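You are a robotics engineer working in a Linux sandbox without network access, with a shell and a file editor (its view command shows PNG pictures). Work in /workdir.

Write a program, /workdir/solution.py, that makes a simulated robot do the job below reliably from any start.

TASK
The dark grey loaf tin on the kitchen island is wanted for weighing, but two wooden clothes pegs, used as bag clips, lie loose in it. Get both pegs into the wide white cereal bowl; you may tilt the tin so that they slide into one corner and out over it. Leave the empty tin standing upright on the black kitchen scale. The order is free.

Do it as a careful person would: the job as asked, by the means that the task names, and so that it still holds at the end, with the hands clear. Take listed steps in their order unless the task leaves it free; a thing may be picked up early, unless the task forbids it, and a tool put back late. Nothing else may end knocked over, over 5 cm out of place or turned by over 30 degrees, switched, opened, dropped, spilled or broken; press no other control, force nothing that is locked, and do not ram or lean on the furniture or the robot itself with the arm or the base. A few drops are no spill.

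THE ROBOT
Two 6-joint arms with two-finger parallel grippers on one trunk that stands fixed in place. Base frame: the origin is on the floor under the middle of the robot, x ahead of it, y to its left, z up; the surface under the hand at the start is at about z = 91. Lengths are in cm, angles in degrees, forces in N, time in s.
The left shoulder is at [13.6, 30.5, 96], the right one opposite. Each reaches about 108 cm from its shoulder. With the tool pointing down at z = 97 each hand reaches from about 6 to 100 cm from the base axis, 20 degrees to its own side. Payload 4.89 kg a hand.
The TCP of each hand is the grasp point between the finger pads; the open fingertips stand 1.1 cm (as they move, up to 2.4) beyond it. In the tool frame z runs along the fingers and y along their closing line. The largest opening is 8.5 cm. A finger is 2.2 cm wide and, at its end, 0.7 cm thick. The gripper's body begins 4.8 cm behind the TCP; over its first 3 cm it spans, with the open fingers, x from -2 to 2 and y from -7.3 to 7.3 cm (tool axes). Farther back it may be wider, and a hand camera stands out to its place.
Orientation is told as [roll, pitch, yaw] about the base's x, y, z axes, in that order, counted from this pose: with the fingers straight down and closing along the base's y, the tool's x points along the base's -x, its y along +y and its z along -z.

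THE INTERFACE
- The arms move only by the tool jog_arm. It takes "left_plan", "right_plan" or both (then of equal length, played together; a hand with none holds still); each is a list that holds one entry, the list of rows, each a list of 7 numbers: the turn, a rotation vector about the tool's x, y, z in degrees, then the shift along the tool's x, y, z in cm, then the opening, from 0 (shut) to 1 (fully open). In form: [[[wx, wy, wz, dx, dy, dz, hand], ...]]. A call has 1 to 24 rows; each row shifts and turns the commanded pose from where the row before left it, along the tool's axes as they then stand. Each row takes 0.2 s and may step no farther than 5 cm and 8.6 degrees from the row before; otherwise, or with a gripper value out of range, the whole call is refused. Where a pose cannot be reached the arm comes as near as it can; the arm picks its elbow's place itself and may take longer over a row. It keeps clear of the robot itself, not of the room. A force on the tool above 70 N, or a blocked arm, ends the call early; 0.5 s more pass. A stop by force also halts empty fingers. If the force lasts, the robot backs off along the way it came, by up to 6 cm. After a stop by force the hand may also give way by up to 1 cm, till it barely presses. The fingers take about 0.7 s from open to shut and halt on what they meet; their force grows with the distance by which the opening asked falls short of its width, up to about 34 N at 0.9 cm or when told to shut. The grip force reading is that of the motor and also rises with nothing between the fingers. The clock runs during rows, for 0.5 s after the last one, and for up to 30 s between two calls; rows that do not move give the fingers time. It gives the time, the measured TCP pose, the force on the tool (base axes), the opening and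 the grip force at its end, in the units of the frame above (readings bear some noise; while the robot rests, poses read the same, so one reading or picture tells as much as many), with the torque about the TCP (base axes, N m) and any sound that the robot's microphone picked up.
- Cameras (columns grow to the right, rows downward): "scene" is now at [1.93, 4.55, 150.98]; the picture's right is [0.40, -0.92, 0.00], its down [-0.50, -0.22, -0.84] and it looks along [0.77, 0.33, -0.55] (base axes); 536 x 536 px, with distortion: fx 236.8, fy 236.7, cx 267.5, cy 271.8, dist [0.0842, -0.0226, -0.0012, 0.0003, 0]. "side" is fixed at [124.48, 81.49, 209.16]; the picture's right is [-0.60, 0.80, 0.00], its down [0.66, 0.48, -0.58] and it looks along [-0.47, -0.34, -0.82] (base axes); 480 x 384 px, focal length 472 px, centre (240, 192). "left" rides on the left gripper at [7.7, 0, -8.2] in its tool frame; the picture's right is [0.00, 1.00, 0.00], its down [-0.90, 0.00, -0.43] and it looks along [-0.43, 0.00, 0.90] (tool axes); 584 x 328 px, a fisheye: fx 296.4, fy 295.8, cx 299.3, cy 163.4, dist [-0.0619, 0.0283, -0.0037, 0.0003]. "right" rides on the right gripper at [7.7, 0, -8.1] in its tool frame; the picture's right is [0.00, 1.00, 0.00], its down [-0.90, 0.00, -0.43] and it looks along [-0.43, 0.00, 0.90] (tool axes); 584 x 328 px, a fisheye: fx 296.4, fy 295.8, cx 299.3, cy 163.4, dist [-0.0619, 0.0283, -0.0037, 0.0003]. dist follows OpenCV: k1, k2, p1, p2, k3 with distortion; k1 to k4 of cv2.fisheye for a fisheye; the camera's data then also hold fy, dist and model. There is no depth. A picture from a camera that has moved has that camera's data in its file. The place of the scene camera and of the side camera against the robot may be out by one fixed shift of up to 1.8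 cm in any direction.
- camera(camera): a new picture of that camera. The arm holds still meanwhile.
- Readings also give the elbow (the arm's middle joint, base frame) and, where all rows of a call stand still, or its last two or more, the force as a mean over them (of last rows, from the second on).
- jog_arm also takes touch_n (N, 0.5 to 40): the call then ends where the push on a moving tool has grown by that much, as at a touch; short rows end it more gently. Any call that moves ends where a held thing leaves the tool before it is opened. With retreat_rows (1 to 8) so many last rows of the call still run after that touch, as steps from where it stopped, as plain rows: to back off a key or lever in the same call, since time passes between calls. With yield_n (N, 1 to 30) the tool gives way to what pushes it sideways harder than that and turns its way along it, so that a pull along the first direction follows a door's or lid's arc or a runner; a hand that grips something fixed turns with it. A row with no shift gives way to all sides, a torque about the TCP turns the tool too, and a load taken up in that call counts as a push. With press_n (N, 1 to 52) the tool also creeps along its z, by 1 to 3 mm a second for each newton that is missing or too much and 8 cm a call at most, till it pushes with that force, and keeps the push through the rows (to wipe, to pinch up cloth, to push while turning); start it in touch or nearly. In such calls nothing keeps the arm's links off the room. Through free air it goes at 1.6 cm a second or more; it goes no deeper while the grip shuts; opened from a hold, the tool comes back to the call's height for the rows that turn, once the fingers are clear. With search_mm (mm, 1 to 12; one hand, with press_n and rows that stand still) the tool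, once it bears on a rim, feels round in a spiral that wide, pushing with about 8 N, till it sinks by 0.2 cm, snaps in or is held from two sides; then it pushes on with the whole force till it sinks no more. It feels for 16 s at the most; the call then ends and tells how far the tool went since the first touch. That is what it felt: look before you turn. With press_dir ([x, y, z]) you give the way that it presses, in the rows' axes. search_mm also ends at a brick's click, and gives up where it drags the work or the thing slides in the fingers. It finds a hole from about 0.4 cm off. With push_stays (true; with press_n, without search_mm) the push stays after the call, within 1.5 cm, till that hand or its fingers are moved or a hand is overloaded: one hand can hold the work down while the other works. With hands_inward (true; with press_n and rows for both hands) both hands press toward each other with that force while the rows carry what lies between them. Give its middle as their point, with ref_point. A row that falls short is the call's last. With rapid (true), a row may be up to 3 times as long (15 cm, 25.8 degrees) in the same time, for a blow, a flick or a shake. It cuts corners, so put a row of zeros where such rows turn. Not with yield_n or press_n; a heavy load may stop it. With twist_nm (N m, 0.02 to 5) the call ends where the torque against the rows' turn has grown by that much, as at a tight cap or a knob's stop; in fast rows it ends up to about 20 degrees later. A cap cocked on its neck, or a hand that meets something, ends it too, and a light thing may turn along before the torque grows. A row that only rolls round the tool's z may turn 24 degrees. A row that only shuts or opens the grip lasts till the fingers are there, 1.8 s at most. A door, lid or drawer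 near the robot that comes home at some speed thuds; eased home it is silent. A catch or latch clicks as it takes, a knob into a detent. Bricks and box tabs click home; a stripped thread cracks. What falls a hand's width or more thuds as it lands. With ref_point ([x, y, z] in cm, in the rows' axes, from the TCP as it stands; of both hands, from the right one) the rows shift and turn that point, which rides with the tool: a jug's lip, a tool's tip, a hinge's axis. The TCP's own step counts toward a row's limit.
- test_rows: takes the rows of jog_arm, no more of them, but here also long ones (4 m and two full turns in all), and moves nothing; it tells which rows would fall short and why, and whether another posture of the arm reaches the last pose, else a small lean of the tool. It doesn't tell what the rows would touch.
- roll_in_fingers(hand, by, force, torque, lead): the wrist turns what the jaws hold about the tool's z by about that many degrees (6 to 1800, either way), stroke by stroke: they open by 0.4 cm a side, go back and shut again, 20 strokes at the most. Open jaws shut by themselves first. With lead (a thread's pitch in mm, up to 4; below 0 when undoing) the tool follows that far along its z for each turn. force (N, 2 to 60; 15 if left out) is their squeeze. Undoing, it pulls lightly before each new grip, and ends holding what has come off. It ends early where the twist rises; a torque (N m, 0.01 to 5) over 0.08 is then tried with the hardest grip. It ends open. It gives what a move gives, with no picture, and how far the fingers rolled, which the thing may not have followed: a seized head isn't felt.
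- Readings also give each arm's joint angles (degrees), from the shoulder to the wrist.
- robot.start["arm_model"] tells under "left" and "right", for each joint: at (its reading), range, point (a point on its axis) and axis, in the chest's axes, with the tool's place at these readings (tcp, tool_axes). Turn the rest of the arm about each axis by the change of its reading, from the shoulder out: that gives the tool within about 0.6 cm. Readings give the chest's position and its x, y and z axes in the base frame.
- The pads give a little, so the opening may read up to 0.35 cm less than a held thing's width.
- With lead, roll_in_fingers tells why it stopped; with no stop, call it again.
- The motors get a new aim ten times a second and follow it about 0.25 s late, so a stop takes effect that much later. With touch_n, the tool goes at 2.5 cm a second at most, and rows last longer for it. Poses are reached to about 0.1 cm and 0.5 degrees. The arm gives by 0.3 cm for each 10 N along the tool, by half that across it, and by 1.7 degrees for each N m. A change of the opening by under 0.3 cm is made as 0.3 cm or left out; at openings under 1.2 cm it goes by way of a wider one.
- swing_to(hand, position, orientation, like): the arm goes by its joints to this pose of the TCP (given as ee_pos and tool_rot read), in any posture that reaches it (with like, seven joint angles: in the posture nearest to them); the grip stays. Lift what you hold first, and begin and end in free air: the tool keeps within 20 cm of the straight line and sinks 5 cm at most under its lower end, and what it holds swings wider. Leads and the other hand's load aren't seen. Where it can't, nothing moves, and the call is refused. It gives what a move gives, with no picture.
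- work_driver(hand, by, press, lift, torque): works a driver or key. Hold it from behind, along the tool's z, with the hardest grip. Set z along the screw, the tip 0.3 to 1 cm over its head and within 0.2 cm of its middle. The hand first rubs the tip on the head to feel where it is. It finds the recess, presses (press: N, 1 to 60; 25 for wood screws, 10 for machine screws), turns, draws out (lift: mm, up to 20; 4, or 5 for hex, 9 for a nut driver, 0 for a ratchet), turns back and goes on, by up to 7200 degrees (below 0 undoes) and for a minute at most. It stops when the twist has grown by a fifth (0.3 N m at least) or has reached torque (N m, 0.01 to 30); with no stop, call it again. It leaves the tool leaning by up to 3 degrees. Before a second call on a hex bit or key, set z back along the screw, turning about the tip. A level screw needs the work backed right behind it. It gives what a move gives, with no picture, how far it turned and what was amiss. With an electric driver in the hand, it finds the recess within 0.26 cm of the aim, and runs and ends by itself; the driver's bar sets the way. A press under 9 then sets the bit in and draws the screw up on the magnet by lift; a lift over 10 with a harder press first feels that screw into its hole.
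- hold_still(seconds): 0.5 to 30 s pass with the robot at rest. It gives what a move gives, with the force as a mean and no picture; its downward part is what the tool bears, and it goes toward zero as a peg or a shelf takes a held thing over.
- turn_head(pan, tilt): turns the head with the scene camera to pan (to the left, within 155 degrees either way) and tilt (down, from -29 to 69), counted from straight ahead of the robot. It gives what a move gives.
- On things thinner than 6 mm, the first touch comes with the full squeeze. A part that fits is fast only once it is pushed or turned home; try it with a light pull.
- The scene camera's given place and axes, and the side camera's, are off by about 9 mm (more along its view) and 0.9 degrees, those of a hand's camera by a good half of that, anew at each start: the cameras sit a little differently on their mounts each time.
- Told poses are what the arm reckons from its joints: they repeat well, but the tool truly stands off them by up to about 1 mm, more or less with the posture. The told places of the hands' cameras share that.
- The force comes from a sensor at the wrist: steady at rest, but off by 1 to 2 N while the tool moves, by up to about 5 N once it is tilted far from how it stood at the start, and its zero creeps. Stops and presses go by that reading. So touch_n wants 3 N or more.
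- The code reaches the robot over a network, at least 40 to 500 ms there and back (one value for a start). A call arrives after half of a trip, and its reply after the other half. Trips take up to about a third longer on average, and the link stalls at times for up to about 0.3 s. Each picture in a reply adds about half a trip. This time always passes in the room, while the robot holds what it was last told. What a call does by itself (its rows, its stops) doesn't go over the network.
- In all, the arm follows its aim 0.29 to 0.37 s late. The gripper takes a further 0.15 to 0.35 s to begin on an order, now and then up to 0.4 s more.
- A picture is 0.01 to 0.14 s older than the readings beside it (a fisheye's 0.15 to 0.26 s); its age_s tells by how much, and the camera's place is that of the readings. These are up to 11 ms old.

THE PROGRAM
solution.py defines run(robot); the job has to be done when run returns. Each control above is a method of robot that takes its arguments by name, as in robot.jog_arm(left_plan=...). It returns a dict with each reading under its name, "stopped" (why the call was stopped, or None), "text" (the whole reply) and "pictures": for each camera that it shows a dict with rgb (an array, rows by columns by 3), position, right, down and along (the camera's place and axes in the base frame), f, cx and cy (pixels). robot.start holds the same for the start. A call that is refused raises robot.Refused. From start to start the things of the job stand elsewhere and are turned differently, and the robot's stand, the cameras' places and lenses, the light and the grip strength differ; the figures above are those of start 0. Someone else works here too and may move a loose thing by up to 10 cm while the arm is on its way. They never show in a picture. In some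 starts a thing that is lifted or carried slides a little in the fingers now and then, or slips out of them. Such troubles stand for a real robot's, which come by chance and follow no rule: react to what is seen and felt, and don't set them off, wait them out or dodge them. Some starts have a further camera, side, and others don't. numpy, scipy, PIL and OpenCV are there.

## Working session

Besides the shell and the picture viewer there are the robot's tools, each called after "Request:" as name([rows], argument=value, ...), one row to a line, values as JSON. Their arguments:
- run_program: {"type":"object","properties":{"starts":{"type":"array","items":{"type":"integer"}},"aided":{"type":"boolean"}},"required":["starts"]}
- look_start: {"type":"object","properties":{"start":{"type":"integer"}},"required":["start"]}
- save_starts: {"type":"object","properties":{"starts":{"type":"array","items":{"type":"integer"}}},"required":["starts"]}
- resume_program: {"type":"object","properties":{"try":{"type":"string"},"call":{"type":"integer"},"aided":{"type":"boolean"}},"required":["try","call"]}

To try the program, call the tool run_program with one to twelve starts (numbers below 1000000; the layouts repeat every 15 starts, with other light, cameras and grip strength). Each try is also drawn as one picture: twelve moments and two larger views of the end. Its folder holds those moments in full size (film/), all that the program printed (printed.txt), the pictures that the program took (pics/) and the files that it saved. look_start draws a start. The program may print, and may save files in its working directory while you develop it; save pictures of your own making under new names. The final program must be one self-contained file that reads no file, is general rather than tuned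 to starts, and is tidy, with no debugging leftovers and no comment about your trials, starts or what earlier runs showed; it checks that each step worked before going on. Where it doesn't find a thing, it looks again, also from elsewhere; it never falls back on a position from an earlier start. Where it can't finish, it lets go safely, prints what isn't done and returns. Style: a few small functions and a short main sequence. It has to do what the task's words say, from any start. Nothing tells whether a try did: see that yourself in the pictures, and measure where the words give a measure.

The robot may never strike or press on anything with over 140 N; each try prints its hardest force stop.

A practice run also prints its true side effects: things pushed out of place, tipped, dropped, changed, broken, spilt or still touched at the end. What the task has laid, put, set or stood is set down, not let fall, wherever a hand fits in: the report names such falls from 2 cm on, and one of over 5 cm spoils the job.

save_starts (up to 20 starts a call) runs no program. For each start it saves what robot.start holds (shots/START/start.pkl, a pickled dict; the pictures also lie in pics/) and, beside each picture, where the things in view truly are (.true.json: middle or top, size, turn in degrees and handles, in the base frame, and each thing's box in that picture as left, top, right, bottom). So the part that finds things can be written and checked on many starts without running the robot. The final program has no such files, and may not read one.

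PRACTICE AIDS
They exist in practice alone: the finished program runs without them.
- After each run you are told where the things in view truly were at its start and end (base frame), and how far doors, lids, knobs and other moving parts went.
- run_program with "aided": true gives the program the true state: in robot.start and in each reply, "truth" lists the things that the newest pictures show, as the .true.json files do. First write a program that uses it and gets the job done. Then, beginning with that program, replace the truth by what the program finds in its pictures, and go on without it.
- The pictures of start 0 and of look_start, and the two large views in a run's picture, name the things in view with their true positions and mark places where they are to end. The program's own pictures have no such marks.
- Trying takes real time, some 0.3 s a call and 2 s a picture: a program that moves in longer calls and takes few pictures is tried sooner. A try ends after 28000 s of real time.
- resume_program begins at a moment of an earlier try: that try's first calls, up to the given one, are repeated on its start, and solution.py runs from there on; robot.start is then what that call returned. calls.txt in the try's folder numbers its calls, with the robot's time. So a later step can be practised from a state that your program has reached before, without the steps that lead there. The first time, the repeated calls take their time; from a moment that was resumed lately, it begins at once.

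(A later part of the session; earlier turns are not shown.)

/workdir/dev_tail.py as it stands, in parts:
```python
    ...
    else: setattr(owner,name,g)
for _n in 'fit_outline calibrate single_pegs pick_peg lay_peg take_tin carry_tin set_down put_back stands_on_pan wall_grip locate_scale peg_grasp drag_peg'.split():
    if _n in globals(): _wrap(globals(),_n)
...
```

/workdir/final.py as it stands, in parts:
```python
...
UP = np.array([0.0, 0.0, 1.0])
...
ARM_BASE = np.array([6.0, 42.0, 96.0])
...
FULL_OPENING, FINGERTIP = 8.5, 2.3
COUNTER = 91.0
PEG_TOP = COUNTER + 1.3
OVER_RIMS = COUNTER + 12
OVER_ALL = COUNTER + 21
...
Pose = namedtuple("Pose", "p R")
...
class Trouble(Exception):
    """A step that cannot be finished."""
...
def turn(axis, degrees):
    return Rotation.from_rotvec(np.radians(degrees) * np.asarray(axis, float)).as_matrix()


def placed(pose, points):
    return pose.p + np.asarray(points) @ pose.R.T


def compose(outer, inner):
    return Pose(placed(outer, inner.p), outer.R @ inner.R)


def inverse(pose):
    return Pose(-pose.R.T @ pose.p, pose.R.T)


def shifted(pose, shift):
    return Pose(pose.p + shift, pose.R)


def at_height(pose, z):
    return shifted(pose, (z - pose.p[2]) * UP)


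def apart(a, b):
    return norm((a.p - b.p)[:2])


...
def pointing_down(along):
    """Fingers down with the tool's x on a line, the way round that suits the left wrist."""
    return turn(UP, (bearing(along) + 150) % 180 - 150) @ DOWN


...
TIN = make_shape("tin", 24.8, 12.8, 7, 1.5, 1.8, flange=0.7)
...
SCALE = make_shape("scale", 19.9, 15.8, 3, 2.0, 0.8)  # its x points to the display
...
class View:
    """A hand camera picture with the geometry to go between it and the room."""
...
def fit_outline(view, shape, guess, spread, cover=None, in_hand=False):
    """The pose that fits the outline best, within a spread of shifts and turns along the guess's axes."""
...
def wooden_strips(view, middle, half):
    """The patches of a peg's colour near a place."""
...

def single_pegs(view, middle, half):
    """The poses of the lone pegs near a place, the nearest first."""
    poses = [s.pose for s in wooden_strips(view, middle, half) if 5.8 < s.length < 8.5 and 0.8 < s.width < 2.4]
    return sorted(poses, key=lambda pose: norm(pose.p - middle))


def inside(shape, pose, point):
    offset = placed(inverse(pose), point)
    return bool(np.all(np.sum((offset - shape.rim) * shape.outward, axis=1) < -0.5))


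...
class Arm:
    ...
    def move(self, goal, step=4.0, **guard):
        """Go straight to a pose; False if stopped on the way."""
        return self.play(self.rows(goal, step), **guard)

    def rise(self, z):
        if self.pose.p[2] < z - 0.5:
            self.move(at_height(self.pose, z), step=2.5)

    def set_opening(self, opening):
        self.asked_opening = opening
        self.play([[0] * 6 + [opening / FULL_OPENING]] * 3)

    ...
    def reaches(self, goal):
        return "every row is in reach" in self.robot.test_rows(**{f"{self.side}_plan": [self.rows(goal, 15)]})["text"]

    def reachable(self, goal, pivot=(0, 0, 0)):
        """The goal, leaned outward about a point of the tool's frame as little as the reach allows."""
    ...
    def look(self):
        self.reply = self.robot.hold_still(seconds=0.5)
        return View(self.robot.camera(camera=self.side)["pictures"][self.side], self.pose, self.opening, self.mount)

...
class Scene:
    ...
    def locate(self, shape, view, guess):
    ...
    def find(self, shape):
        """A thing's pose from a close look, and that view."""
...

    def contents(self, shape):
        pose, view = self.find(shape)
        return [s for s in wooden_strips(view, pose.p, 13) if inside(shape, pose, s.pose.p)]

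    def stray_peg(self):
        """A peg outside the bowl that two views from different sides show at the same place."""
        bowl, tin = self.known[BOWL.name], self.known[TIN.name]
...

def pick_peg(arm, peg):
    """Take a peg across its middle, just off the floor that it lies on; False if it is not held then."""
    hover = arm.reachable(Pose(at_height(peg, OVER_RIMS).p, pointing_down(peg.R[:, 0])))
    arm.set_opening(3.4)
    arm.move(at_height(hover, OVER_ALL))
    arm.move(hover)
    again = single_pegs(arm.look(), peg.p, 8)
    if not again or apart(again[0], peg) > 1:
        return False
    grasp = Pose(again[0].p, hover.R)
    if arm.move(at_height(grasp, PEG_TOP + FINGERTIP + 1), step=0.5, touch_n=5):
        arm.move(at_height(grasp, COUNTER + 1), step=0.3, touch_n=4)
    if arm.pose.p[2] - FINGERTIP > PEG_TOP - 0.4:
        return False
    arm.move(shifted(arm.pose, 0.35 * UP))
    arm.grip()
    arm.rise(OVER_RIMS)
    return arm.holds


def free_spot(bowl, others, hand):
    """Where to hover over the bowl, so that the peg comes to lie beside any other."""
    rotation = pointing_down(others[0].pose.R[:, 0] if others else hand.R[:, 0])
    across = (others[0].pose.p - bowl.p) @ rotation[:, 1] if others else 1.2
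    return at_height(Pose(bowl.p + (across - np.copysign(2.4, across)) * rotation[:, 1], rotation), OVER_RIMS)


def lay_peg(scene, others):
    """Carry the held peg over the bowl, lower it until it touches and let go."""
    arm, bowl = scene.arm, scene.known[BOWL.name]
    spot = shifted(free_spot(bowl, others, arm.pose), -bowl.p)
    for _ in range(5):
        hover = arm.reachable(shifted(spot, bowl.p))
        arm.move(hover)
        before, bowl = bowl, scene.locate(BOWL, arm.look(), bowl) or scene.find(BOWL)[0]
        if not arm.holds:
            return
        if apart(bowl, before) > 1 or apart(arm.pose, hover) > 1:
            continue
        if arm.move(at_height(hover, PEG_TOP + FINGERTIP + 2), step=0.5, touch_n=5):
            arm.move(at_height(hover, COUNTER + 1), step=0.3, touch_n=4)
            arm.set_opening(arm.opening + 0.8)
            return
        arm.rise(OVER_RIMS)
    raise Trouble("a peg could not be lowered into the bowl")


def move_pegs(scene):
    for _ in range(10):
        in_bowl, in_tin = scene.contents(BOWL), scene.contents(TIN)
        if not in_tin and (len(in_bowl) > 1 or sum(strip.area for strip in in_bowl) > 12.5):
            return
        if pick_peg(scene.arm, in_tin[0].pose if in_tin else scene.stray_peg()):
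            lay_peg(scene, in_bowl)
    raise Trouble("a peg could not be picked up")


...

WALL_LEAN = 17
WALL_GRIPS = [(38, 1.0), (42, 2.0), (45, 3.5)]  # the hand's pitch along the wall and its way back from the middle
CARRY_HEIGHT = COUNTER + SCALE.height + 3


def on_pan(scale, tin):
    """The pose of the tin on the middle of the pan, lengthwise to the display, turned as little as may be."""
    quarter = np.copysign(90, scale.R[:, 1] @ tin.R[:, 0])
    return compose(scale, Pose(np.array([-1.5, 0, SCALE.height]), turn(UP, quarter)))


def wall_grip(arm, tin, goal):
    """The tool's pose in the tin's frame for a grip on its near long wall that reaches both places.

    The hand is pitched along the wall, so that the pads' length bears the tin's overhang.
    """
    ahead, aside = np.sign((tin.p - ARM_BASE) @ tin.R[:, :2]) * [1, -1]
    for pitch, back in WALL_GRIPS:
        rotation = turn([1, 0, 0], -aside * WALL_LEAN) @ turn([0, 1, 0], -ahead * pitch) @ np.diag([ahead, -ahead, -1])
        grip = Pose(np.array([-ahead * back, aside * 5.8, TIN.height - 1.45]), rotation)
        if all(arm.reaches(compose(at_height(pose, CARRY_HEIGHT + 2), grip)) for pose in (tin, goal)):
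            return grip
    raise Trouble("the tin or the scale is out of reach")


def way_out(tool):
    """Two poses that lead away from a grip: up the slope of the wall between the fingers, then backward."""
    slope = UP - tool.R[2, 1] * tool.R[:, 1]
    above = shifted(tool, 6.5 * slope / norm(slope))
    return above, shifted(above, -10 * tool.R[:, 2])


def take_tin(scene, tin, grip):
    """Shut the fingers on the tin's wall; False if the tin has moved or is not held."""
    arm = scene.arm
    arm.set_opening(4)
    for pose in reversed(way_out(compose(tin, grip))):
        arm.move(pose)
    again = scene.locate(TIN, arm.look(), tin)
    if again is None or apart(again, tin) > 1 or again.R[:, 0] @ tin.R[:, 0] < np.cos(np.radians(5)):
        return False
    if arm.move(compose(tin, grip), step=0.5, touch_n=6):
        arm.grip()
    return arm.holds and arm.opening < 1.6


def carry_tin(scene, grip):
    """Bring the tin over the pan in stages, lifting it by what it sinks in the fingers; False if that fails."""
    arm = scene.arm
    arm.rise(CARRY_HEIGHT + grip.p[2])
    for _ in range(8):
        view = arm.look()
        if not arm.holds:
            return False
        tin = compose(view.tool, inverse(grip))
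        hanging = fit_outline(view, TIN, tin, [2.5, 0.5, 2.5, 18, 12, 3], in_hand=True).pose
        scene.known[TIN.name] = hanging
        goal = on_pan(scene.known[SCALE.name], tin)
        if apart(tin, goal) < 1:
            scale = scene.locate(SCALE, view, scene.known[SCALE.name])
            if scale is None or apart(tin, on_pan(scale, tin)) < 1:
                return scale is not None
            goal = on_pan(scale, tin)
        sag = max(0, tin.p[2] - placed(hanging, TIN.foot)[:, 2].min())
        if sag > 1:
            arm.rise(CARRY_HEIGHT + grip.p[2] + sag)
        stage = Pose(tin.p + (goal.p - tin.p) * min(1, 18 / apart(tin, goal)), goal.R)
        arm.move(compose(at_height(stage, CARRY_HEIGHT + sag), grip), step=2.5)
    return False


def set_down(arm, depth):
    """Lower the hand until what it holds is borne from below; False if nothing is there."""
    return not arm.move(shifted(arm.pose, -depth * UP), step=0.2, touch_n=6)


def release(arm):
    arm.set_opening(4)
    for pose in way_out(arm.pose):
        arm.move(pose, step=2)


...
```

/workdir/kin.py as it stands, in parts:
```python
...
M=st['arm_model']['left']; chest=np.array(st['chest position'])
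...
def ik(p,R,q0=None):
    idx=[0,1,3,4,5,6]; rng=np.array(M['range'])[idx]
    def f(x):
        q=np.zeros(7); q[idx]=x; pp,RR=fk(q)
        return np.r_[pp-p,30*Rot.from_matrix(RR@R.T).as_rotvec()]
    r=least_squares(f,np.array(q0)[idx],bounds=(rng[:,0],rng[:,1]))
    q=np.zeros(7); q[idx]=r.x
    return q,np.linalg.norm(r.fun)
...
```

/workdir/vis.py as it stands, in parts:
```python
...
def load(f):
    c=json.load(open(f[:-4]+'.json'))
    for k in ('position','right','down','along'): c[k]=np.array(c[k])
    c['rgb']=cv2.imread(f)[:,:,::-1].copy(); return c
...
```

```bash
cd /workdir && ls runs | tr '\n' ' '; echo; for s in 108 113; do f=$(ls -d runs/*_start$s | tail -1); echo == $f; grep -E "contents|single_pegs|pick_peg|lay_peg" $f/log.txt | cut -c1-220; grep -m3 "fit_outline \['tin'\]" $f/log.txt | cut -c1-200; done; cat sheet.py; cat carry_stats.py
```

```text
002_start0 003_start0 004_start2 005_start17 006_start12 006_start7 007_start1 007_start10 007_start11 007_start13 007_start14 007_start2 007_start3 007_start4 007_start5 007_start6 007_start8 007_start9 008_start100 008_start101 008_start102 009_start103 009_start104 009_start105 009_start106 009_start107 009_start108 009_start109 009_start110 009_start111 009_start112 009_start113 009_start114 010_start107 011_start101 011_start103 012_start101 012_start103 012_start107 
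== runs/009_start108
   = contents ['bowl'] []
   = contents ['tin'] [P([80.42 31.41 92.3 ] yaw135 tilt0) l7.0 w1.5 a9.2, P([73.39 24.33 92.3 ] yaw135 tilt0) l7.1 w1.5 a9.1]
LOOK 6 pick_peg F [0.4, 0.0, 0.8]
   = single_pegs  [P([80.47 31.41 92.3 ] yaw135 tilt0)]
   = pick_peg  True
LOOK 7 lay_peg F [0.5, 0.0, 0.4]
   = lay_peg  None
   = contents ['bowl'] [P([64.21  6.81 92.3 ] yaw135 tilt0) l6.4 w1.2 a6.8]
   = contents ['tin'] [P([73.38 24.37 92.3 ] yaw135 tilt0) l7.0 w1.5 a9.0]
LOOK 10 pick_peg F [0.2, -0.3, 1.3]
   = single_pegs  [P([73.38 24.32 92.3 ] yaw135 tilt0)]
   = pick_peg  False
   = contents ['bowl'] [P([64.23  6.81 92.3 ] yaw135 tilt0) l6.6 w1.3 a6.7]
   = contents ['tin'] [P([79.74 31.47 92.3 ] yaw134 tilt0) l7.1 w1.6 a9.2]
LOOK 13 pick_peg F [-0.3, 0.0, 1.5]
   = single_pegs  [P([79.79 31.46 92.3 ] yaw133 tilt0)]
   = pick_peg  True
LOOK 14 lay_peg F [0.4, 0.0, 0.4]
   = lay_peg  None
   = contents ['bowl'] [P([65.13  7.59 92.3 ] yaw135 tilt0) l6.9 w3.6 a16.6]
   = contents ['tin'] []
   = fit_outline ['tin'] P([76.98 27.79 91.  ] yaw-135 tilt0) q0.77 s0.76
   = fit_outline ['tin'] P([76.99 27.75 91.  ] yaw45 tilt0) q0.76 s1.00
   = fit_outline ['tin'] P([77.02 27.87 91.  ] yaw-135 tilt0) q0.74 s0.94
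== runs/009_start113
   = contents ['bowl'] []
   = contents ['tin'] [P([62.9  41.72 92.3 ] yaw136 tilt0) l7.1 w1.6 a9.3, P([55.82 34.65 92.3 ] yaw135 tilt0) l7.1 w1.6 a9.2]
LOOK 6 pick_peg F [0.2, -0.1, 0.0]
   = single_pegs  [P([62.97 41.7  92.3 ] yaw135 tilt0)]
   = pick_peg  True
LOOK 7 lay_peg F [0.2, 0.4, -0.2]
   = lay_peg  None
   = contents ['bowl'] [P([51.59 10.5  92.3 ] yaw140 tilt0) l6.7 w1.3 a6.8]
   = contents ['tin'] [P([55.77 34.7  92.3 ] yaw135 tilt0) l6.9 w1.6 a9.2]
LOOK 10 pick_peg F [0.5, 0.5, 0.6]
   = single_pegs  [P([55.87 34.6  92.3 ] yaw135 tilt0)]
   = pick_peg  False
   = contents ['bowl'] [P([51.65 10.48 92.3 ] yaw140 tilt0) l6.8 w1.3 a7.1]
   = contents ['tin'] [P([60.13 38.85 92.3 ] yaw126 tilt0) l7.1 w1.5 a9.3]
LOOK 13 pick_peg F [-0.2, -0.4, 0.5]
   = single_pegs  [P([60.21 38.77 92.3 ] yaw126 tilt0)]
   = pick_peg  True
LOOK 14 lay_peg F [0.6, -0.2, 0.0]
   = lay_peg  None
   = contents ['bowl'] [P([53.21 12.18 92.3 ] yaw138 tilt0) l6.7 w1.4 a7.4, P([51.54 10.56 92.3 ] yaw140 tilt0) l6.6 w1.3 a7.1]
   = contents ['tin'] []
   = fit_outline ['tin'] P([59.45 38.07 91.  ] yaw-135 tilt0) q0.71 s1.00
   = fit_outline ['tin'] P([59.49 38.14 91.  ] yaw45 tilt0) q0.57 s0.99
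   = fit_outline ['tin'] P([110.14  38.81  91.  ] yaw-41 tilt0) q0.28 s1.00
import pickle,sys,cv2,numpy as np
def sheet(ims,out,cols=3,scale=1.):
    ims=list(ims)
    while len(ims)%cols: ims.append(ims[0]*0)
    im=np.vstack([np.hstack(ims[i:i+cols]) for i in range(0,len(ims),cols)])
    cv2.imwrite(out,cv2.resize(im,None,fx=scale,fy=scale,interpolation=cv2.INTER_AREA))
if __name__=='__main__':
    V=pickle.load(open(sys.argv[1]+'/views.pkl','rb')); idx=eval(sys.argv[2]) if len(sys.argv)>2 else range(len(V))
    ims=[]
    for i in idx:
        im=V[i]['pic']['rgb'][:,:,::-1].copy(); cv2.putText(im,f"{i} {V[i]['tag']}",(5,22),0,0.8,(0,255,0),2); ims.append(im)
    sheet(ims,'v/a.png',3,0.8)
import sys,glob,re
for d in sorted(sum([glob.glob('runs/%s*'%a) for a in sys.argv[1:]],[])):
    L=open(d+'/log.txt').read().split('\n'); out=[]; pegs=[]
    for i,l in enumerate(L):
        if l.startswith('LOOK') and 'carry_tin' in l:
            m=re.search(r'([\d.]+)\s*\] yaw\S+ tilt(\d+)',L[i+1]); p=re.search(r'\[[\d.]+, [\d.-]+, ([\d.]+)\].*op ([\d.]+)',[x for x in L[:i] if x.startswith('play')][-1])
            if m: out.append('%.1f/%s/%s/F%s'%(float(p[1])-5.55-float(m[1]),m[2],p[2],l.split(',')[-1].strip(' ]')))
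        if 'take_tin' in l and '=' in l: out.append('|' if 'True' in l else 'X')
        if '= pick_peg' in l: pegs.append(l.split()[-1][0])
    print(d[9:],''.join(pegs),' '.join(out))
```

View /workdir/start0/pics/000_side.png

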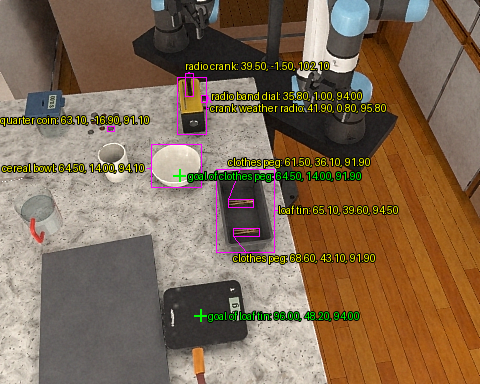

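```bash
cd /workdir && cat kin.py; echo ----; cat k3.py; echo ----; cat t6.py; echo ---; cat t7.py
```

```text
import pickle, numpy as np
from scipy.spatial.transform import Rotation as Rot
from scipy.optimize import least_squares
st=pickle.load(open('shots/0/start.pkl','rb'))
M=st['arm_model']['left']; chest=np.array(st['chest position'])
def fk(q):
    p=np.array(M['tcp'],float); R=np.array(M['tool_axes'],float).T
    for i in reversed(range(7)):
        ax=np.array(M['axis'][i]); 
        if not ax.any(): continue
        r=Rot.from_rotvec(ax/np.linalg.norm(ax)*np.radians(q[i]-M['at'][i])).as_matrix()
        p=r@(p-M['point'][i])+M['point'][i]; R=r@R
    return p+chest,R
def ik(p,R,q0=None):
    idx=[0,1,3,4,5,6]; rng=np.array(M['range'])[idx]
    def f(x):
        q=np.zeros(7); q[idx]=x; pp,RR=fk(q)
        return np.r_[pp-p,30*Rot.from_matrix(RR@R.T).as_rotvec()]
    r=least_squares(f,np.array(q0)[idx],bounds=(rng[:,0],rng[:,1]))
    q=np.zeros(7); q[idx]=r.x
    return q,np.linalg.norm(r.fun)
if __name__=='__main__':
    u=np.array([1,1,0])/2**.5; v=np.array([-1,1,0])/2**.5; Z=np.array([0,0,1.])
    for c in ([111.4,32.8,0],[107.9,36.3,0],[104.7,46.6,0]):
      c=np.array(c); print(c)
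      for name,off,n,t in [('long mid',6*v,v,u),('long -3',6*v-3*u,v,u),('long -6',6*v-6*u,v,u),('end mid',-12*u,-u,-v),('end +2',-12*u+2*v,-u,-v)]:
        out=[]
        for th in (0,15,25,35,45):
            a=np.radians(8); dn=-Z*np.cos(a)-n*np.sin(a)
            z=dn*np.cos(np.radians(th))+t*np.sin(np.radians(th))
            x=t*np.cos(np.radians(th))-dn*np.sin(np.radians(th))
            R=np.c_[x,np.cross(z,x),z]
            best=None
            for j6 in (-130,130):
                q,e=ik(c+off+[0,0,101.5],R,[10,50,0,40,90,90,j6])
                if best is None or e<best[1]: best=(q,e)
            out.append('%d:%.1f(el %.0f j6 %.0f)'%(th,best[1],best[0][3],best[0][6]))
        print('  ',name,out)
----
from kin import *
from final import *
def mk(pitch,e):
    dep=4.68*np.cos(np.radians(pitch))-1.35*np.sin(np.radians(pitch))-0.25
    R=turn([1,0,0],-13)@turn([0,1,0],-pitch)@np.diag([1,-1,-1])
    return Pose(np.array([-e,5.9,7])+R[:,2]*dep/-R[2,2],R)
print(mk(35,0).p,mk(25,0).p)
for c in ([111.2,33.0,0],[110.2,33.0,0],[107.8,36.4,0],[104.5,46.8,0]):
  print(c)
  for e in (0,1,2,3):
    out=[]
    for pitch in (25,30,35,40,45,50):
        g=compose(Pose(np.array(c)+97*UP,turn(UP,45)),mk(pitch,e))
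        q,er=ik(g.p,g.R,[10,50,0,40,90,90,-130]); out.append('%d:%.1f(el %.0f)'%(pitch,er,q[3]))
    print('  ',e,out)
----
import pickle,sys
from final import *
from sheet import sheet
np.set_printoptions(suppress=True,precision=2,linewidth=200)
ims=[]
for d,idx in (('runs/008_start100',[17,18,19]),('runs/008_start101',[17,18,19])):
    V=pickle.load(open(d+'/views.pkl','rb'))
    grip=Pose(np.array([1,-5.8,5.55]),turn([1,0,0],17)@turn([0,1,0],38)@np.diag([-1,1,-1])); hold=inverse(grip)
    for i in idx:
        v=V[i]; w=View(v['pic'],Pose(*v['pose']),v['opening'],v['mount'])
        f=fit_outline(w,TIN,compose(w.tool,hold),[2.5,.5,1.5,10,10,3],in_hand=True); hold=compose(inverse(w.tool),f.pose)
        im=np.clip((v['pic']['rgb'][:,:,::-1]/255.)**0.7*255,0,255).astype(np.uint8).copy()
        im=cv2.resize(im,None,fx=2,fy=2)
        for P,c in ((compose(w.tool,inverse(grip)),(0,255,0)),(f.pose,(0,0,255))):
            for x in w.pixels(placed(P,np.r_[TIN.rim,TIN.foot[:96]+0.4*UP])): cv2.circle(im,tuple(np.round(2*x).astype(int).tolist()),2,c,-1)
        ims.append(im[:,350:1100])
sheet(ims,'v/a.png',3,.8)
---
import pickle,glob
from final import *
np.set_printoptions(suppress=True,precision=2,linewidth=200)
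M=pickle.load(open('mounts.pkl','rb'))
grip=Pose(np.array([1,-5.8,5.55]),turn([1,0,0],17)@turn([0,1,0],38)@np.diag([-1,1,-1]))
for d in sorted(M):
    V=pickle.load(open(d+'/views.pkl','rb')); line=''
    for v in V:
        if v['tag'] in('held','midway','overscale'):
            w=View(v['pic'],Pose(*v['pose']),v['opening'],M[d]); t=v['truth']['loaf tin'][0]
            tin=compose(w.tool,inverse(grip)); f=fit_outline(w,TIN,tin,[2.5,.5,2.5,18,12,3],in_hand=True)
            sag=tin.p[2]-placed(f.pose,TIN.foot)[:,2].min()
            line+=' | sag %.1f true sunk %.1f tilt %d q%.2f'%(sag,tin.p[2]+3.5-t['centre'][2],t['tilt'],f.quality)
            if v['tag']=='overscale':
                t=v['truth']['kitchen scale'][0]; p=np.array(t['centre'])-1.5*UP; e=[]
                for sh in ([0,0,0],[7,7,0],[-7,7,0],[7,-7,0],[-7,-7,0]):
                    S=locate_scale(w,Pose(p+sh,turn(UP,135)),f.pose); e.append(-1 if S is None else norm(S.p-p))
                line+=' %s'%np.array(e)
    print(d[-7:],line)
```

```bash
cd /workdir && cat > k4.py <<'E'
from kin import *
from final import *
def mk(pitch,e,dep):
    R=turn([1,0,0],-13)@turn([0,1,0],-pitch)@np.diag([1,-1,-1])
    return Pose(np.array([-e,5.9,7])+R[:,2]*dep/-R[2,2],R)
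for gr in [(40,1.5,2.4),(45,2.2,1.9),(50,2.4,1.5),(55,3,1.1)]:
  out=[]
  for y in (25,33,45,55):
    for x in np.arange(104,122,.5):
        g=compose(Pose(np.array([x,y,97.5]),turn(UP,45)),mk(*gr))
        q,er=ik(g.p,g.R,[10,50,0,40,90,90,-130])
        if er>.05 or q[3]<8: break
    out.append((y,float(x-.5)))
  print(gr,mk(*gr).p.round(2),out)
print(M['range'])
E
python3 k4.py
cat > t8.py <<'E'
import pickle
from final import *
np.set_printoptions(suppress=True,precision=2,linewidth=200)
for s in (101,103,107):
    V=pickle.load(open(f'runs/012_start{s}/views.pkl','rb')); out=[]
    for v in V:
        if v['kind'][0]==30: continue
        w=View(v['pic'],Pose(*v['pose']),v['opening'],v['mount']); grip=Pose(*v['grip']); t=v['truth']
        tin=compose(w.tool,inverse(grip)); f=fit_outline(w,TIN,tin,[2.5,.5,2.5,18,12,3],in_hand=True)
        sag=tin.p[2]-placed(f.pose,TIN.foot)[:,2].min()
        out.append('%.1f/%.1f(q%.2f op%.2f)'%(sag,tin.p[2]-t['foot_top_z'][0],f.quality,v['opening']))
    print(s,' '.join(out))
E
python3 t8.py
```

```text
(40, 1.5, 2.4) [0.57 5.35 4.6 ] [(25, 109.0), (33, 110.5), (45, 111.5), (55, 111.0)]
(45, 2.2, 1.9) [-0.25  5.46  5.1 ] [(25, 110.0), (33, 111.5), (45, 112.5), (55, 112.5)]
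(50, 2.4, 1.5) [-0.57  5.55  5.5 ] [(25, 110.5), (33, 112.5), (45, 113.5), (55, 113.0)]
(55, 3, 1.1) [-1.39  5.65  5.9 ] [(25, 111.5), (33, 113.0), (45, 114.5), (55, 114.5)]
[[-170.0, 170.0], [-95.0, 112.0], [0.0, 0.0], [2.0, 164.0], [-66.0, 273.0], [-170.0, 170.0], [-175.0, 175.0]]
101 0.2/0.0(q0.80 op0.77) -0.1/-0.0(q0.80 op0.77) 1.0/0.1(q0.81 op0.77) 0.4/-0.0(q0.82 op0.77) 0.5/0.2(q0.81 op0.84) 0.6/0.2(q0.81 op0.84) 0.4/-0.1(q0.79 op0.77) 0.5/-0.1(q0.79 op0.77) 1.1/0.0(q0.78 op0.77) 0.9/0.4(q0.82 op0.77) 0.5/0.2(q0.80 op0.84) 0.5/0.1(q0.80 op0.84) 2.8/3.2(q0.84 op0.99) 4.2/4.4(q0.83 op1.03) 0.6/0.0(q0.79 op0.77) 0.5/0.3(q0.81 op0.77) 0.3/0.1(q0.82 op0.84) 0.3/0.1(q0.81 op0.84) 0.8/-0.1(q0.82 op0.77) 0.4/-0.1(q0.82 op0.77) 0.3/0.0(q0.81 op0.77) 0.1/-0.0(q0.81 op0.77) 0.5/0.2(q0.82 op1.03) 0.8/0.2(q0.82 op1.03)
103 0.7/1.1(q0.72 op0.76) 0.7/1.2(q0.73 op0.76) 0.4/0.4(q0.78 op0.76) 0.5/0.5(q0.79 op0.76) 0.4/0.3(q0.78 op0.83) 0.5/0.3(q0.78 op0.83) 0.3/0.4(q0.77 op0.76) 0.3/0.5(q0.77 op0.76) 0.2/0.3(q0.76 op0.76) 0.3/0.4(q0.77 op0.76) 0.3/0.2(q0.77 op0.83) 0.4/0.2(q0.77 op0.83) 0.5/0.6(q0.78 op0.76) 0.7/1.0(q0.75 op0.76) 0.4/0.5(q0.76 op0.76) 0.4/0.4(q0.76 op0.76) 0.4/0.1(q0.77 op0.83) 0.7/0.8(q0.79 op0.83) 2.2/2.7(q0.79 op0.86) 0.8/2.6(q0.75 op0.86) 0.7/0.3(q0.77 op0.76) 0.4/0.4(q0.76 op0.76) 0.5/0.2(q0.78 op0.83) 0.4/0.2(q0.78 op0.83)
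107 0.1/0.0(q0.75 op0.77) 0.2/-0.1(q0.75 op0.77) 0.6/-0.0(q0.76 op0.77) 0.5/-0.0(q0.75 op0.77) 0.5/0.1(q0.77 op0.83) 0.3/0.4(q0.80 op0.83) 3.8/4.8(q0.82 op1.04) 4.0/4.9(q0.82 op1.04) 0.6/0.1(q0.76 op0.77) 0.3/0.0(q0.74 op0.77) 0.2/0.1(q0.76 op0.83) 0.6/0.1(q0.76 op0.83) 3.0/3.6(q0.78 op1.04) 2.9/3.9(q0.79 op0.92) 0.3/-0.2(q0.77 op0.77) 0.2/-0.1(q0.77 op0.77) 0.2/0.1(q0.79 op0.83) 0.4/0.1(q0.79 op0.83) 0.3/-0.1(q0.80 op0.77) 0.0/-0.1(q0.80 op0.77) 0.7/0.1(q0.79 op0.77) 0.1/0.3(q0.79 op0.77) 0.7/0.1(q0.80 op0.83) 0.7/0.5(q0.80 op0.83)
```

```bash
cd /workdir && cp final.py final_old.py && python3 - <<'E'
s=open('final.py').read()
def rep(a,b):
    global s
    assert s.count(a)==1,(s.count(a),a)
    s=s.replace(a,b)
rep('''def single_pegs(view, middle, half):
    """The poses of the lone pegs near a place, the nearest first."""
    poses = [s.pose for s in wooden_strips(view, middle, half) if 5.8 < s.length < 8.5 and 0.8 < s.width < 2.4]
    return sorted(poses, key=lambda pose: norm(pose.p - middle))
''','''def is_one_peg(strip):
    return 5.8 < strip.length < 8.5 and 0.8 < strip.width < 2.2


def single_pegs(view, middle, half):
    """The poses of the lone pegs near a place, the nearest first."""
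    poses = [strip.pose for strip in wooden_strips(view, middle, half) if is_one_peg(strip)]
    return sorted(poses, key=lambda pose: norm(pose.p - middle))
''')
rep('''    def contents(self, shape):
        pose, view = self.find(shape)
        return [s for s in wooden_strips(view, pose.p, 13) if inside(shape, pose, s.pose.p)]
''','''    def contents(self, shape):
        """What there is of wood in the tin or the bowl, the nearest to its middle first."""
        pose, view = self.find(shape)
        strips = [strip for strip in wooden_strips(view, pose.p, 13) if inside(shape, pose, strip.pose.p)]
        return sorted(strips, key=lambda strip: apart(strip.pose, pose))
''')
a=s.index('def pick_peg'); b=s.index('def free_spot')
s=s[:a]+'''def feel_down(arm, pose):
    """Lower the hand at a place until it touches; False if that is well above the height of a peg."""
    clear = arm.move(at_height(pose, PEG_TOP + FINGERTIP + 2), step=0.5, touch_n=5)
    if clear:
        arm.move(at_height(pose, COUNTER + 1), step=0.3, touch_n=4)
    return clear


def hover_over(arm, point, along, opening):
    hover = arm.reachable(at_height(Pose(point, pointing_down(along)), OVER_RIMS))
    arm.set_opening(opening)
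    arm.move(at_height(hover, OVER_ALL))
    arm.move(hover)
    return hover


def way_to_room(strips, tin):
    """None if the open fingers fit on both sides of the first peg, else the side that has more room."""
    peg, across = strips[0].pose, strips[0].pose.R[:, 1]
    near = [other.pose.p for other in strips[1:] if apart(other.pose, peg) < 3.5]
    if is_one_peg(strips[0]) and not near and all(inside(TIN, tin, peg.p + way * across) for way in (-4, 4)):
        return None
    return across * np.copysign(1, across @ (peg.p - near[0] if near else tin.p - peg.p))


def drag_peg(arm, strip, way):
    """Bear on a peg's edge with the shut fingers and draw it a little along the floor."""
    if feel_down(arm, hover_over(arm, strip.pose.p + (strip.width / 2 - 0.3) * way, way, 0)):
        arm.move(shifted(arm.pose, 2.2 * way), step=0.3, press_n=4)


def pick_peg(arm, peg):
    """Take a peg across its middle, just off the floor that it lies on; False if it is not held then."""
    hover = hover_over(arm, peg.p, peg.R[:, 0], 3.4)
    again = single_pegs(arm.look(), peg.p, 8)
    if not again or apart(again[0], peg) > 1:
        return False
    feel_down(arm, Pose(again[0].p, hover.R))
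    if arm.pose.p[2] - FINGERTIP > PEG_TOP - 0.4:
        return False
    arm.move(shifted(arm.pose, 0.35 * UP))
    arm.grip()
    arm.rise(OVER_RIMS)
    return arm.holds


'''+s[b:]
rep('''        if arm.move(at_height(hover, PEG_TOP + FINGERTIP + 2), step=0.5, touch_n=5):
            arm.move(at_height(hover, COUNTER + 1), step=0.3, touch_n=4)
            arm.set_opening''','''        if feel_down(arm, hover):
            arm.set_opening''')
rep('''    for _ in range(10):
        in_bowl, in_tin''','''    for _ in range(12):
        in_bowl, in_tin''')
rep('''        if pick_peg(scene.arm, in_tin[0].pose if in_tin else scene.stray_peg()):
''','''        way = way_to_room(in_tin, scene.known[TIN.name]) if in_tin else None
        if way is not None:
            drag_peg(scene.arm, in_tin[0], way)
        elif pick_peg(scene.arm, in_tin[0].pose if in_tin else scene.stray_peg()):
''')
rep('''WALL_LEAN = 17
WALL_GRIPS = [(38, 1.0), (42, 2.0), (45, 3.5)]  # the hand's pitch along the wall and its way back from the middle
CARRY_HEIGHT = COUNTER + SCALE.height + 3
''','''WALL_LEAN = 13
# The hand's pitch along the wall, how far back from the middle it crosses the rim, and its depth below the rim.
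WALL_GRIPS = [(40, 1.5, 2.4), (45, 2.0, 1.9), (50, 2.5, 1.5), (55, 3.0, 1.1)]
CARRY_HEIGHT = COUNTER + SCALE.height + 3
MOST_SAG = 1.8
''')
a=s.index('def wall_grip'); b=s.index('def way_out')
s=s[:a]+'''def wall_grip(arm, tin, goal):
    """The tool's pose in the tin's frame for a grip on its near long wall that reaches both places.

    The fingers go as deep as the palm allows, so that the pads' length bears the tin's overhang.
    """
    ahead, aside = np.sign((tin.p - ARM_BASE) @ tin.R[:, :2]) * [1, -1]
    for pitch, back, depth in WALL_GRIPS:
        rotation = turn([1, 0, 0], -aside * WALL_LEAN) @ turn([0, 1, 0], -ahead * pitch) @ np.diag([ahead, -ahead, -1])
        on_rim = np.array([-ahead * back, aside * 5.9, TIN.height])
        grip = Pose(on_rim - depth * rotation[:, 2] / rotation[2, 2], rotation)
        if all(arm.reaches(compose(at_height(pose, CARRY_HEIGHT + 1), grip)) for pose in (tin, goal)):
            return grip
    raise Trouble("the tin or the scale is out of reach")


'''+s[b:]
rep("6.5 * slope","7 * slope")
a=s.index('def take_tin'); b=s.index('def set_down')
s=s[:a]+'''def take_tin(scene, tin, grip):
    """Shut the fingers on the tin's wall; False if the tin has moved or is not held."""
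    arm, grasp = scene.arm, compose(tin, grip)
    arm.set_opening(3.5)
    for pose in reversed(way_out(grasp)):
        arm.move(pose)
    again = scene.locate(TIN, arm.look(), tin)
    if again is None or apart(again, tin) > 1 or again.R[:, 0] @ tin.R[:, 0] < np.cos(np.radians(5)):
        return False
    arm.move(grasp, step=0.5, touch_n=6)
    if norm(arm.pose.p - grasp.p) < 0.8:
        arm.grip()
    return arm.holds and arm.opening < 1.6


def carry_tin(scene, grip):
    """Bring the tin over the pan in stages; False if it slides far in the fingers or meets something."""
    arm = scene.arm
    arm.move(at_height(arm.pose, CARRY_HEIGHT + grip.p[2]), step=1)
    for _ in range(12):
        view = arm.look()
        if not arm.holds:
            return False
        tin = compose(view.tool, inverse(grip))
        hanging = fit_outline(view, TIN, tin, [2.5, 0.5, 2.5, 18, 12, 3], in_hand=True).pose
        scene.known[TIN.name] = hanging
        goal = on_pan(scene.known[SCALE.name], tin)
        if apart(tin, goal) < 1:
            scale = scene.locate(SCALE, view, scene.known[SCALE.name])
            if scale is None or apart(tin, on_pan(scale, tin)) < 1:
                return scale is not None
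            goal = on_pan(scale, tin)
        if placed(hanging, TIN.foot)[:, 2].min() < CARRY_HEIGHT - MOST_SAG:
            return False
        stage = Pose(tin.p + (goal.p - tin.p) / np.ceil(apart(tin, goal) / 12), goal.R)
        if not arm.move(compose(at_height(stage, CARRY_HEIGHT), grip), step=0.5, touch_n=4):
            return False
    return False


'''+s[b:]
rep("step=0.2, touch_n=6)","step=0.2, touch_n=7)")
rep('''def release(arm):
    arm.set_opening(4)''','''def release(arm):
    arm.set_opening(3.5)''')
open('final.py','w').write(s)
E
cat final.py dev_tail.py > solution.py; python3 -c "import final"; sed -i 's/peg_grasp drag_peg/way_to_room drag_peg/' dev_tail.py; cat final.py dev_tail.py > solution.py
```

```text
(no output)
```

Request:
run_program(starts=[107,103,101,115])

```text
start 107: the program ran to its end; ended at 174 s after 133 calls; force stops 0; side effects: none; picture: runs/013_start107/film.png
truly, at the start (base frame, cm): clothes peg middle [70.2, 34.4, 91.9], turned 135.0 degrees; cereal bowl middle [47.2, 16.2, 94.1], turned -28.0 degrees; clothes peg middle [77.3, 41.5, 91.9], turned 135.0 degrees; loaf tin middle [73.8, 38.0, 94.5], turned -135.0 degrees; kitchen scale pan top [104.7, 46.6, 94.0], turned -135.0 degrees; radio crank middle [48.2, -3.2, 102.1], turned to -0.0 degrees (shut 0.0, open 360.0); radio band dial middle [44.5, -0.6, 94.0], turned to 0.0 degrees (shut 0.0, open 120.0); radio switch middle [47.9, 2.7, 94.3], turned to -0.0 degrees (shut 0.0, open 30.0); crank weather radio middle [50.6, -0.8, 95.8], turned -135.0 degrees; quarter coin middle [59.6, -6.3, 91.1], turned 136.0 degrees; nickel coin middle [57.7, -9.6, 91.1], turned 117.0 degrees; penny coin middle [56.8, -12.4, 91.1], turned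 155.0 degrees; penny coin middle [61.3, -8.4, 91.1], turned 102.0 degrees; quarter coin middle [60.1, -10.6, 91.1], turned 83.0 degrees; quarter coin middle [58.5, -15.1, 91.1], turned -171.0 degrees; penny coin middle [61.1, -12.7, 91.1], turned 49.0 degrees
truly, at the end (base frame, cm): clothes peg middle [46.5, 15.5, 92.1], turned 139.0 degrees; cereal bowl middle [47.2, 16.2, 94.1], turned -28.0 degrees; clothes peg middle [47.9, 17.0, 92.1], turned 134.0 degrees; loaf tin middle [104.5, 46.6, 97.5], turned -135.0 degrees; kitchen scale pan top [104.7, 46.6, 94.0], turned -135.0 degrees; kitchen scale tare button middle [94.3, 49.7, 94.1], slid to -0.0 (shut 0.0, open 0.2); kitchen scale middle [103.5, 47.9, 92.5], turned -135.0 degrees; coffee mill crank middle [117.2, 58.8, 105.9], turned to -0.0 degrees (shut 0.0, open 360.0); coffee mill middle [124.0, 64.1, 100.3], turned -135.0 degrees; grey pastry board middle [119.0, 26.7, 91.6], turned 139.0 degrees; radio crank middle [48.2, -3.2, 102.1], turned to -0.0 degrees (shut 0.0, open 360.0); grounds cup middle [123.0, 65.1, 94.1], turned 135.0 degrees; coin bank lid middle [70.6, -21.1, 101.9], turned to -0.0 degrees (shut 0.0, open 90.0); quarter coin middle [58.5, -15.1, 91.1], turned -171.0 degrees; penny coin middle [56.8, -12.4, 91.1], turned 155.0 degrees
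truly, parts that move: radio crank turns from 0 (shut) to 360 (open) degrees: -0 at the start, -0 to -0 on the way, -0 at the end; radio band dial turns from 0 (shut) to 120 (open) degrees: 0 at the start, 0 to 0 on the way, 0 at the end; radio switch turns from 0 (shut) to 30 (open) degrees: -0 at the start, -0 to -0 on the way, -0 at the end; coin bank lid turns from 0 (shut) to 90 (open) degrees: -0 at the start, -0 to -0 on the way, -0 at the end; kitchen scale tare button slides from 0 (shut) to 2 (open) mm: -0 at the start, -0 to -0 on the way, -0 at the end; coffee mill crank turns from 0 (shut) to 360 (open) degrees: -0 at the start, -0 to -0 on the way, -0 at the end
Done: both pegs lie in the bowl and the empty tin stands on the scale.

start 103: the program ran to its end; ended at 203 s after 130 calls; force stops 0; side effects: none; picture: runs/013_start103/film.png
truly, at the start (base frame, cm): clothes peg middle [64.6, 33.0, 91.9], turned 135.0 degrees; cereal bowl middle [61.1, 9.6, 94.1], turned 135.0 degrees; clothes peg middle [71.7, 40.0, 91.9], turned 135.0 degrees; loaf tin middle [68.2, 36.5, 94.5], turned -135.0 degrees; kitchen scale pan top [99.1, 45.1, 94.0], turned -135.0 degrees; radio crank middle [42.6, -4.6, 102.1], turned to -0.0 degrees (shut 0.0, open 360.0); crank weather radio middle [45.0, -2.3, 95.8], turned -135.0 degrees; radio band dial middle [38.9, -2.1, 94.0], turned to 0.0 degrees (shut 0.0, open 120.0); radio switch middle [42.3, 1.3, 94.3], turned to -0.0 degrees (shut 0.0, open 30.0); nickel coin middle [61.3, -23.3, 91.1], turned -137.0 degrees; quarter coin middle [66.7, -20.4, 91.1], turned 136.0 degrees; nickel coin middle [64.8, -23.8, 91.1], turned 117.0 degrees
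truly, at the end (base frame, cm): clothes peg middle [60.4, 9.0, 92.3], turned 136.0 degrees; cereal bowl middle [61.1, 9.6, 94.1], turned 135.0 degrees; clothes peg middle [62.1, 10.5, 92.4], turned 136.0 degrees; loaf tin middle [99.1, 45.1, 97.5], turned -132.0 degrees; kitchen scale pan top [99.1, 45.1, 94.0], turned -135.0 degrees; kitchen scale tare button middle [88.7, 48.2, 94.1], slid to -0.0 (shut 0.0, open 0.2); coffee mill crank middle [111.6, 57.3, 105.9], turned to -0.0 degrees (shut 0.0, open 360.0); kitchen scale middle [97.9, 46.4, 92.5], turned -135.0 degrees; radio crank middle [42.6, -4.6, 102.1], turned to -0.0 degrees (shut 0.0, open 360.0); coffee mill middle [118.4, 62.6, 100.3], turned -135.0 degrees; grey pastry board middle [113.4, 25.2, 91.6], turned 139.0 degrees; grounds cup middle [117.4, 63.6, 94.1], turned 135.0 degrees; nickel coin middle [61.3, -23.3, 91.1], turned -137.0 degrees; penny coin middle [63.9, -26.5, 91.1], turned 155.0 degrees; quarter coin middle [65.6, -29.3, 91.1], turned -171.0 degrees; nickel coin middle [64.8, -23.8, 91.1], turned 117.0 degrees
truly, parts that move: radio crank turns from 0 (shut) to 360 (open) degrees: -0 at the start, -0 to -0 on the way, -0 at the end; radio band dial turns from 0 (shut) to 120 (open) degrees: 0 at the start, 0 to 0 on the way, 0 at the end; radio switch turns from 0 (shut) to 30 (open) degrees: -0 at the start, -0 to -0 on the way, -0 at the end; kitchen scale tare button slides from 0 (shut) to 2 (open) mm: -0 at the start, -0 to -0 on the way, -0 at the end; coffee mill crank turns from 0 (shut) to 360 (open) degrees: -0 at the start, -0 to -0 on the way, -0 at the end
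Done: both pegs lie in the bowl and the empty tin stands on the scale.

start 101: the program ran to its end; ended at 182 s after 133 calls; force stops 0; side effects: none; picture: runs/013_start101/film.png
truly, at the start (base frame, cm): clothes peg middle [70.1, 34.5, 91.9], turned 135.0 degrees; cereal bowl middle [69.4, 6.4, 94.1], turned -136.0 degrees; clothes peg middle [77.2, 41.6, 91.9], turned 135.0 degrees; loaf tin middle [73.7, 38.0, 94.5], turned -135.0 degrees; kitchen scale pan top [104.7, 46.7, 94.0], turned -135.0 degrees; radio crank middle [48.1, -3.1, 102.1], turned to -0.0 degrees (shut 0.0, open 360.0); radio band dial middle [44.4, -0.5, 94.0], turned to 0.0 degrees (shut 0.0, open 120.0); crank weather radio middle [50.5, -0.7, 95.8], turned -135.0 degrees; radio switch middle [47.8, 2.8, 94.3], turned to -0.0 degrees (shut 0.0, open 30.0)
truly, at the end (base frame, cm): clothes peg middle [70.1, 7.2, 92.1], turned 135.0 degrees; cereal bowl middle [69.4, 6.4, 94.1], turned -135.0 degrees; clothes peg middle [68.7, 5.7, 92.1], turned 137.0 degrees; loaf tin middle [104.4, 46.8, 97.5], turned -134.0 degrees; kitchen scale pan top [104.7, 46.7, 94.0], turned -135.0 degrees; kitchen scale tare button middle [94.2, 49.8, 94.1], slid to -0.0 (shut 0.0, open 0.2); kitchen scale middle [103.4, 47.9, 92.5], turned -135.0 degrees; coffee mill crank middle [117.1, 58.9, 105.9], turned to -0.0 degrees (shut 0.0, open 360.0); coffee mill middle [123.9, 64.2, 100.3], turned -135.0 degrees; grey pastry board middle [118.9, 26.7, 91.6], turned 139.0 degrees; grounds cup middle [122.9, 65.2, 94.1], turned 135.0 degrees; radio crank middle [48.1, -3.1, 102.1], turned to -0.0 degrees (shut 0.0, open 360.0)
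truly, parts that move: radio crank turns from 0 (shut) to 360 (open) degrees: -0 at the start, -0 to -0 on the way, -0 at the end; radio band dial turns from 0 (shut) to 120 (open) degrees: 0 at the start, 0 to 0 on the way, 0 at the end; radio switch turns from 0 (shut) to 30 (open) degrees: -0 at the start, -0 to -0 on the way, -0 at the end; kitchen scale tare button slides from 0 (shut) to 2 (open) mm: -0 at the start, -0 to -0 on the way, -0 at the end; coffee mill crank turns from 0 (shut) to 360 (open) degrees: -0 at the start, -0 to -0 on the way, -0 at the end
Done: both pegs lie in the bowl and the empty tin stands on the scale.

start 115: the program ran to its end; ended at 197 s after 131 calls; force stops 0; side effects: none; picture: runs/013_start115/film.png
truly, at the start (base frame, cm): clothes peg middle [65.8, 31.7, 91.9], turned 135.0 degrees; cereal bowl middle [60.7, 10.7, 94.1], turned 39.0 degrees; clothes peg middle [72.9, 38.8, 91.9], turned 135.0 degrees; loaf tin middle [69.4, 35.3, 94.5], turned -135.0 degrees; kitchen scale pan top [100.3, 43.9, 94.0], turned -135.0 degrees; radio crank middle [43.8, -5.9, 102.1], turned to -0.0 degrees (shut 0.0, open 360.0); crank weather radio middle [46.2, -3.5, 95.8], turned -135.0 degrees; radio switch middle [43.5, 0.0, 94.3], turned to -0.0 degrees (shut 0.0, open 30.0); radio band dial middle [40.1, -3.3, 94.0], turned to 0.0 degrees (shut 0.0, open 120.0); nickel coin middle [61.3, -23.3, 91.1], turned -137.0 degrees; quarter coin middle [66.7, -20.4, 91.1], turned 136.0 degrees; nickel coin middle [64.8, -23.8, 91.1], turned 117.0 degrees; penny coin middle [63.9, -26.5, 91.1], turned 155.0 degrees; penny coin middle [68.4, -22.6, 91.1], turned 102.0 degrees; mug middle [77.6, -6.2,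 95.8], turned -165.0 degrees; quarter coin middle [67.2, -24.7, 91.1], turned 83.0 degrees
truly, at the end (base frame, cm): clothes peg middle [60.1, 10.0, 92.1], turned 135.0 degrees; cereal bowl middle [60.7, 10.7, 94.1], turned 39.0 degrees; clothes peg middle [61.4, 11.5, 92.1], turned 131.0 degrees; loaf tin middle [100.2, 44.0, 97.5], turned -133.0 degrees; kitchen scale pan top [100.3, 43.9, 94.0], turned -135.0 degrees; kitchen scale tare button middle [89.9, 47.0, 94.1], slid to -0.0 (shut 0.0, open 0.2); coffee mill crank middle [112.8, 56.1, 105.9], turned to -0.0 degrees (shut 0.0, open 360.0); kitchen scale middle [99.1, 45.2, 92.5], turned -135.0 degrees; radio crank middle [43.8, -5.9, 102.1], turned to -0.0 degrees (shut 0.0, open 360.0); nickel coin middle [61.3, -23.3, 91.1], turned -137.0 degrees; penny coin middle [63.9, -26.5, 91.1], turned 155.0 degrees; quarter coin middle [65.6, -29.3, 91.1], turned -171.0 degrees; coin bank lid middle [77.7, -35.3, 101.9], turned to -0.0 degrees (shut 0.0, open 90.0); nickel coin middle [64.8, -23.8, 91.1], turned 117.0 degrees; quarter coin middle [67.2, -24.7, 91.1], turned 83.0 degrees; penny coin middle [68.2, -26.9, 91.1], turned 49.0 degrees
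truly, parts that move: radio crank turns from 0 (shut) to 360 (open) degrees: -0 at the start, -0 to -0 on the way, -0 at the end; radio switch turns from 0 (shut) to 30 (open) degrees: -0 at the start, -0 to -0 on the way, -0 at the end; radio band dial turns from 0 (shut) to 120 (open) degrees: 0 at the start, 0 to 0 on the way, 0 at the end; coin bank lid turns from 0 (shut) to 90 (open) degrees: -0 at the start, -0 to -0 on the way, -0 at the end; kitchen scale tare button slides from 0 (shut) to 2 (open) mm: -0 at the start, -0 to -0 on the way, -0 at the end; coffee mill crank turns from 0 (shut) to 360 (open) degrees: -0 at the start, -0 to -0 on the way, -0 at the end
Done: both pegs lie in the bowl and the empty tin stands on the scale.
```

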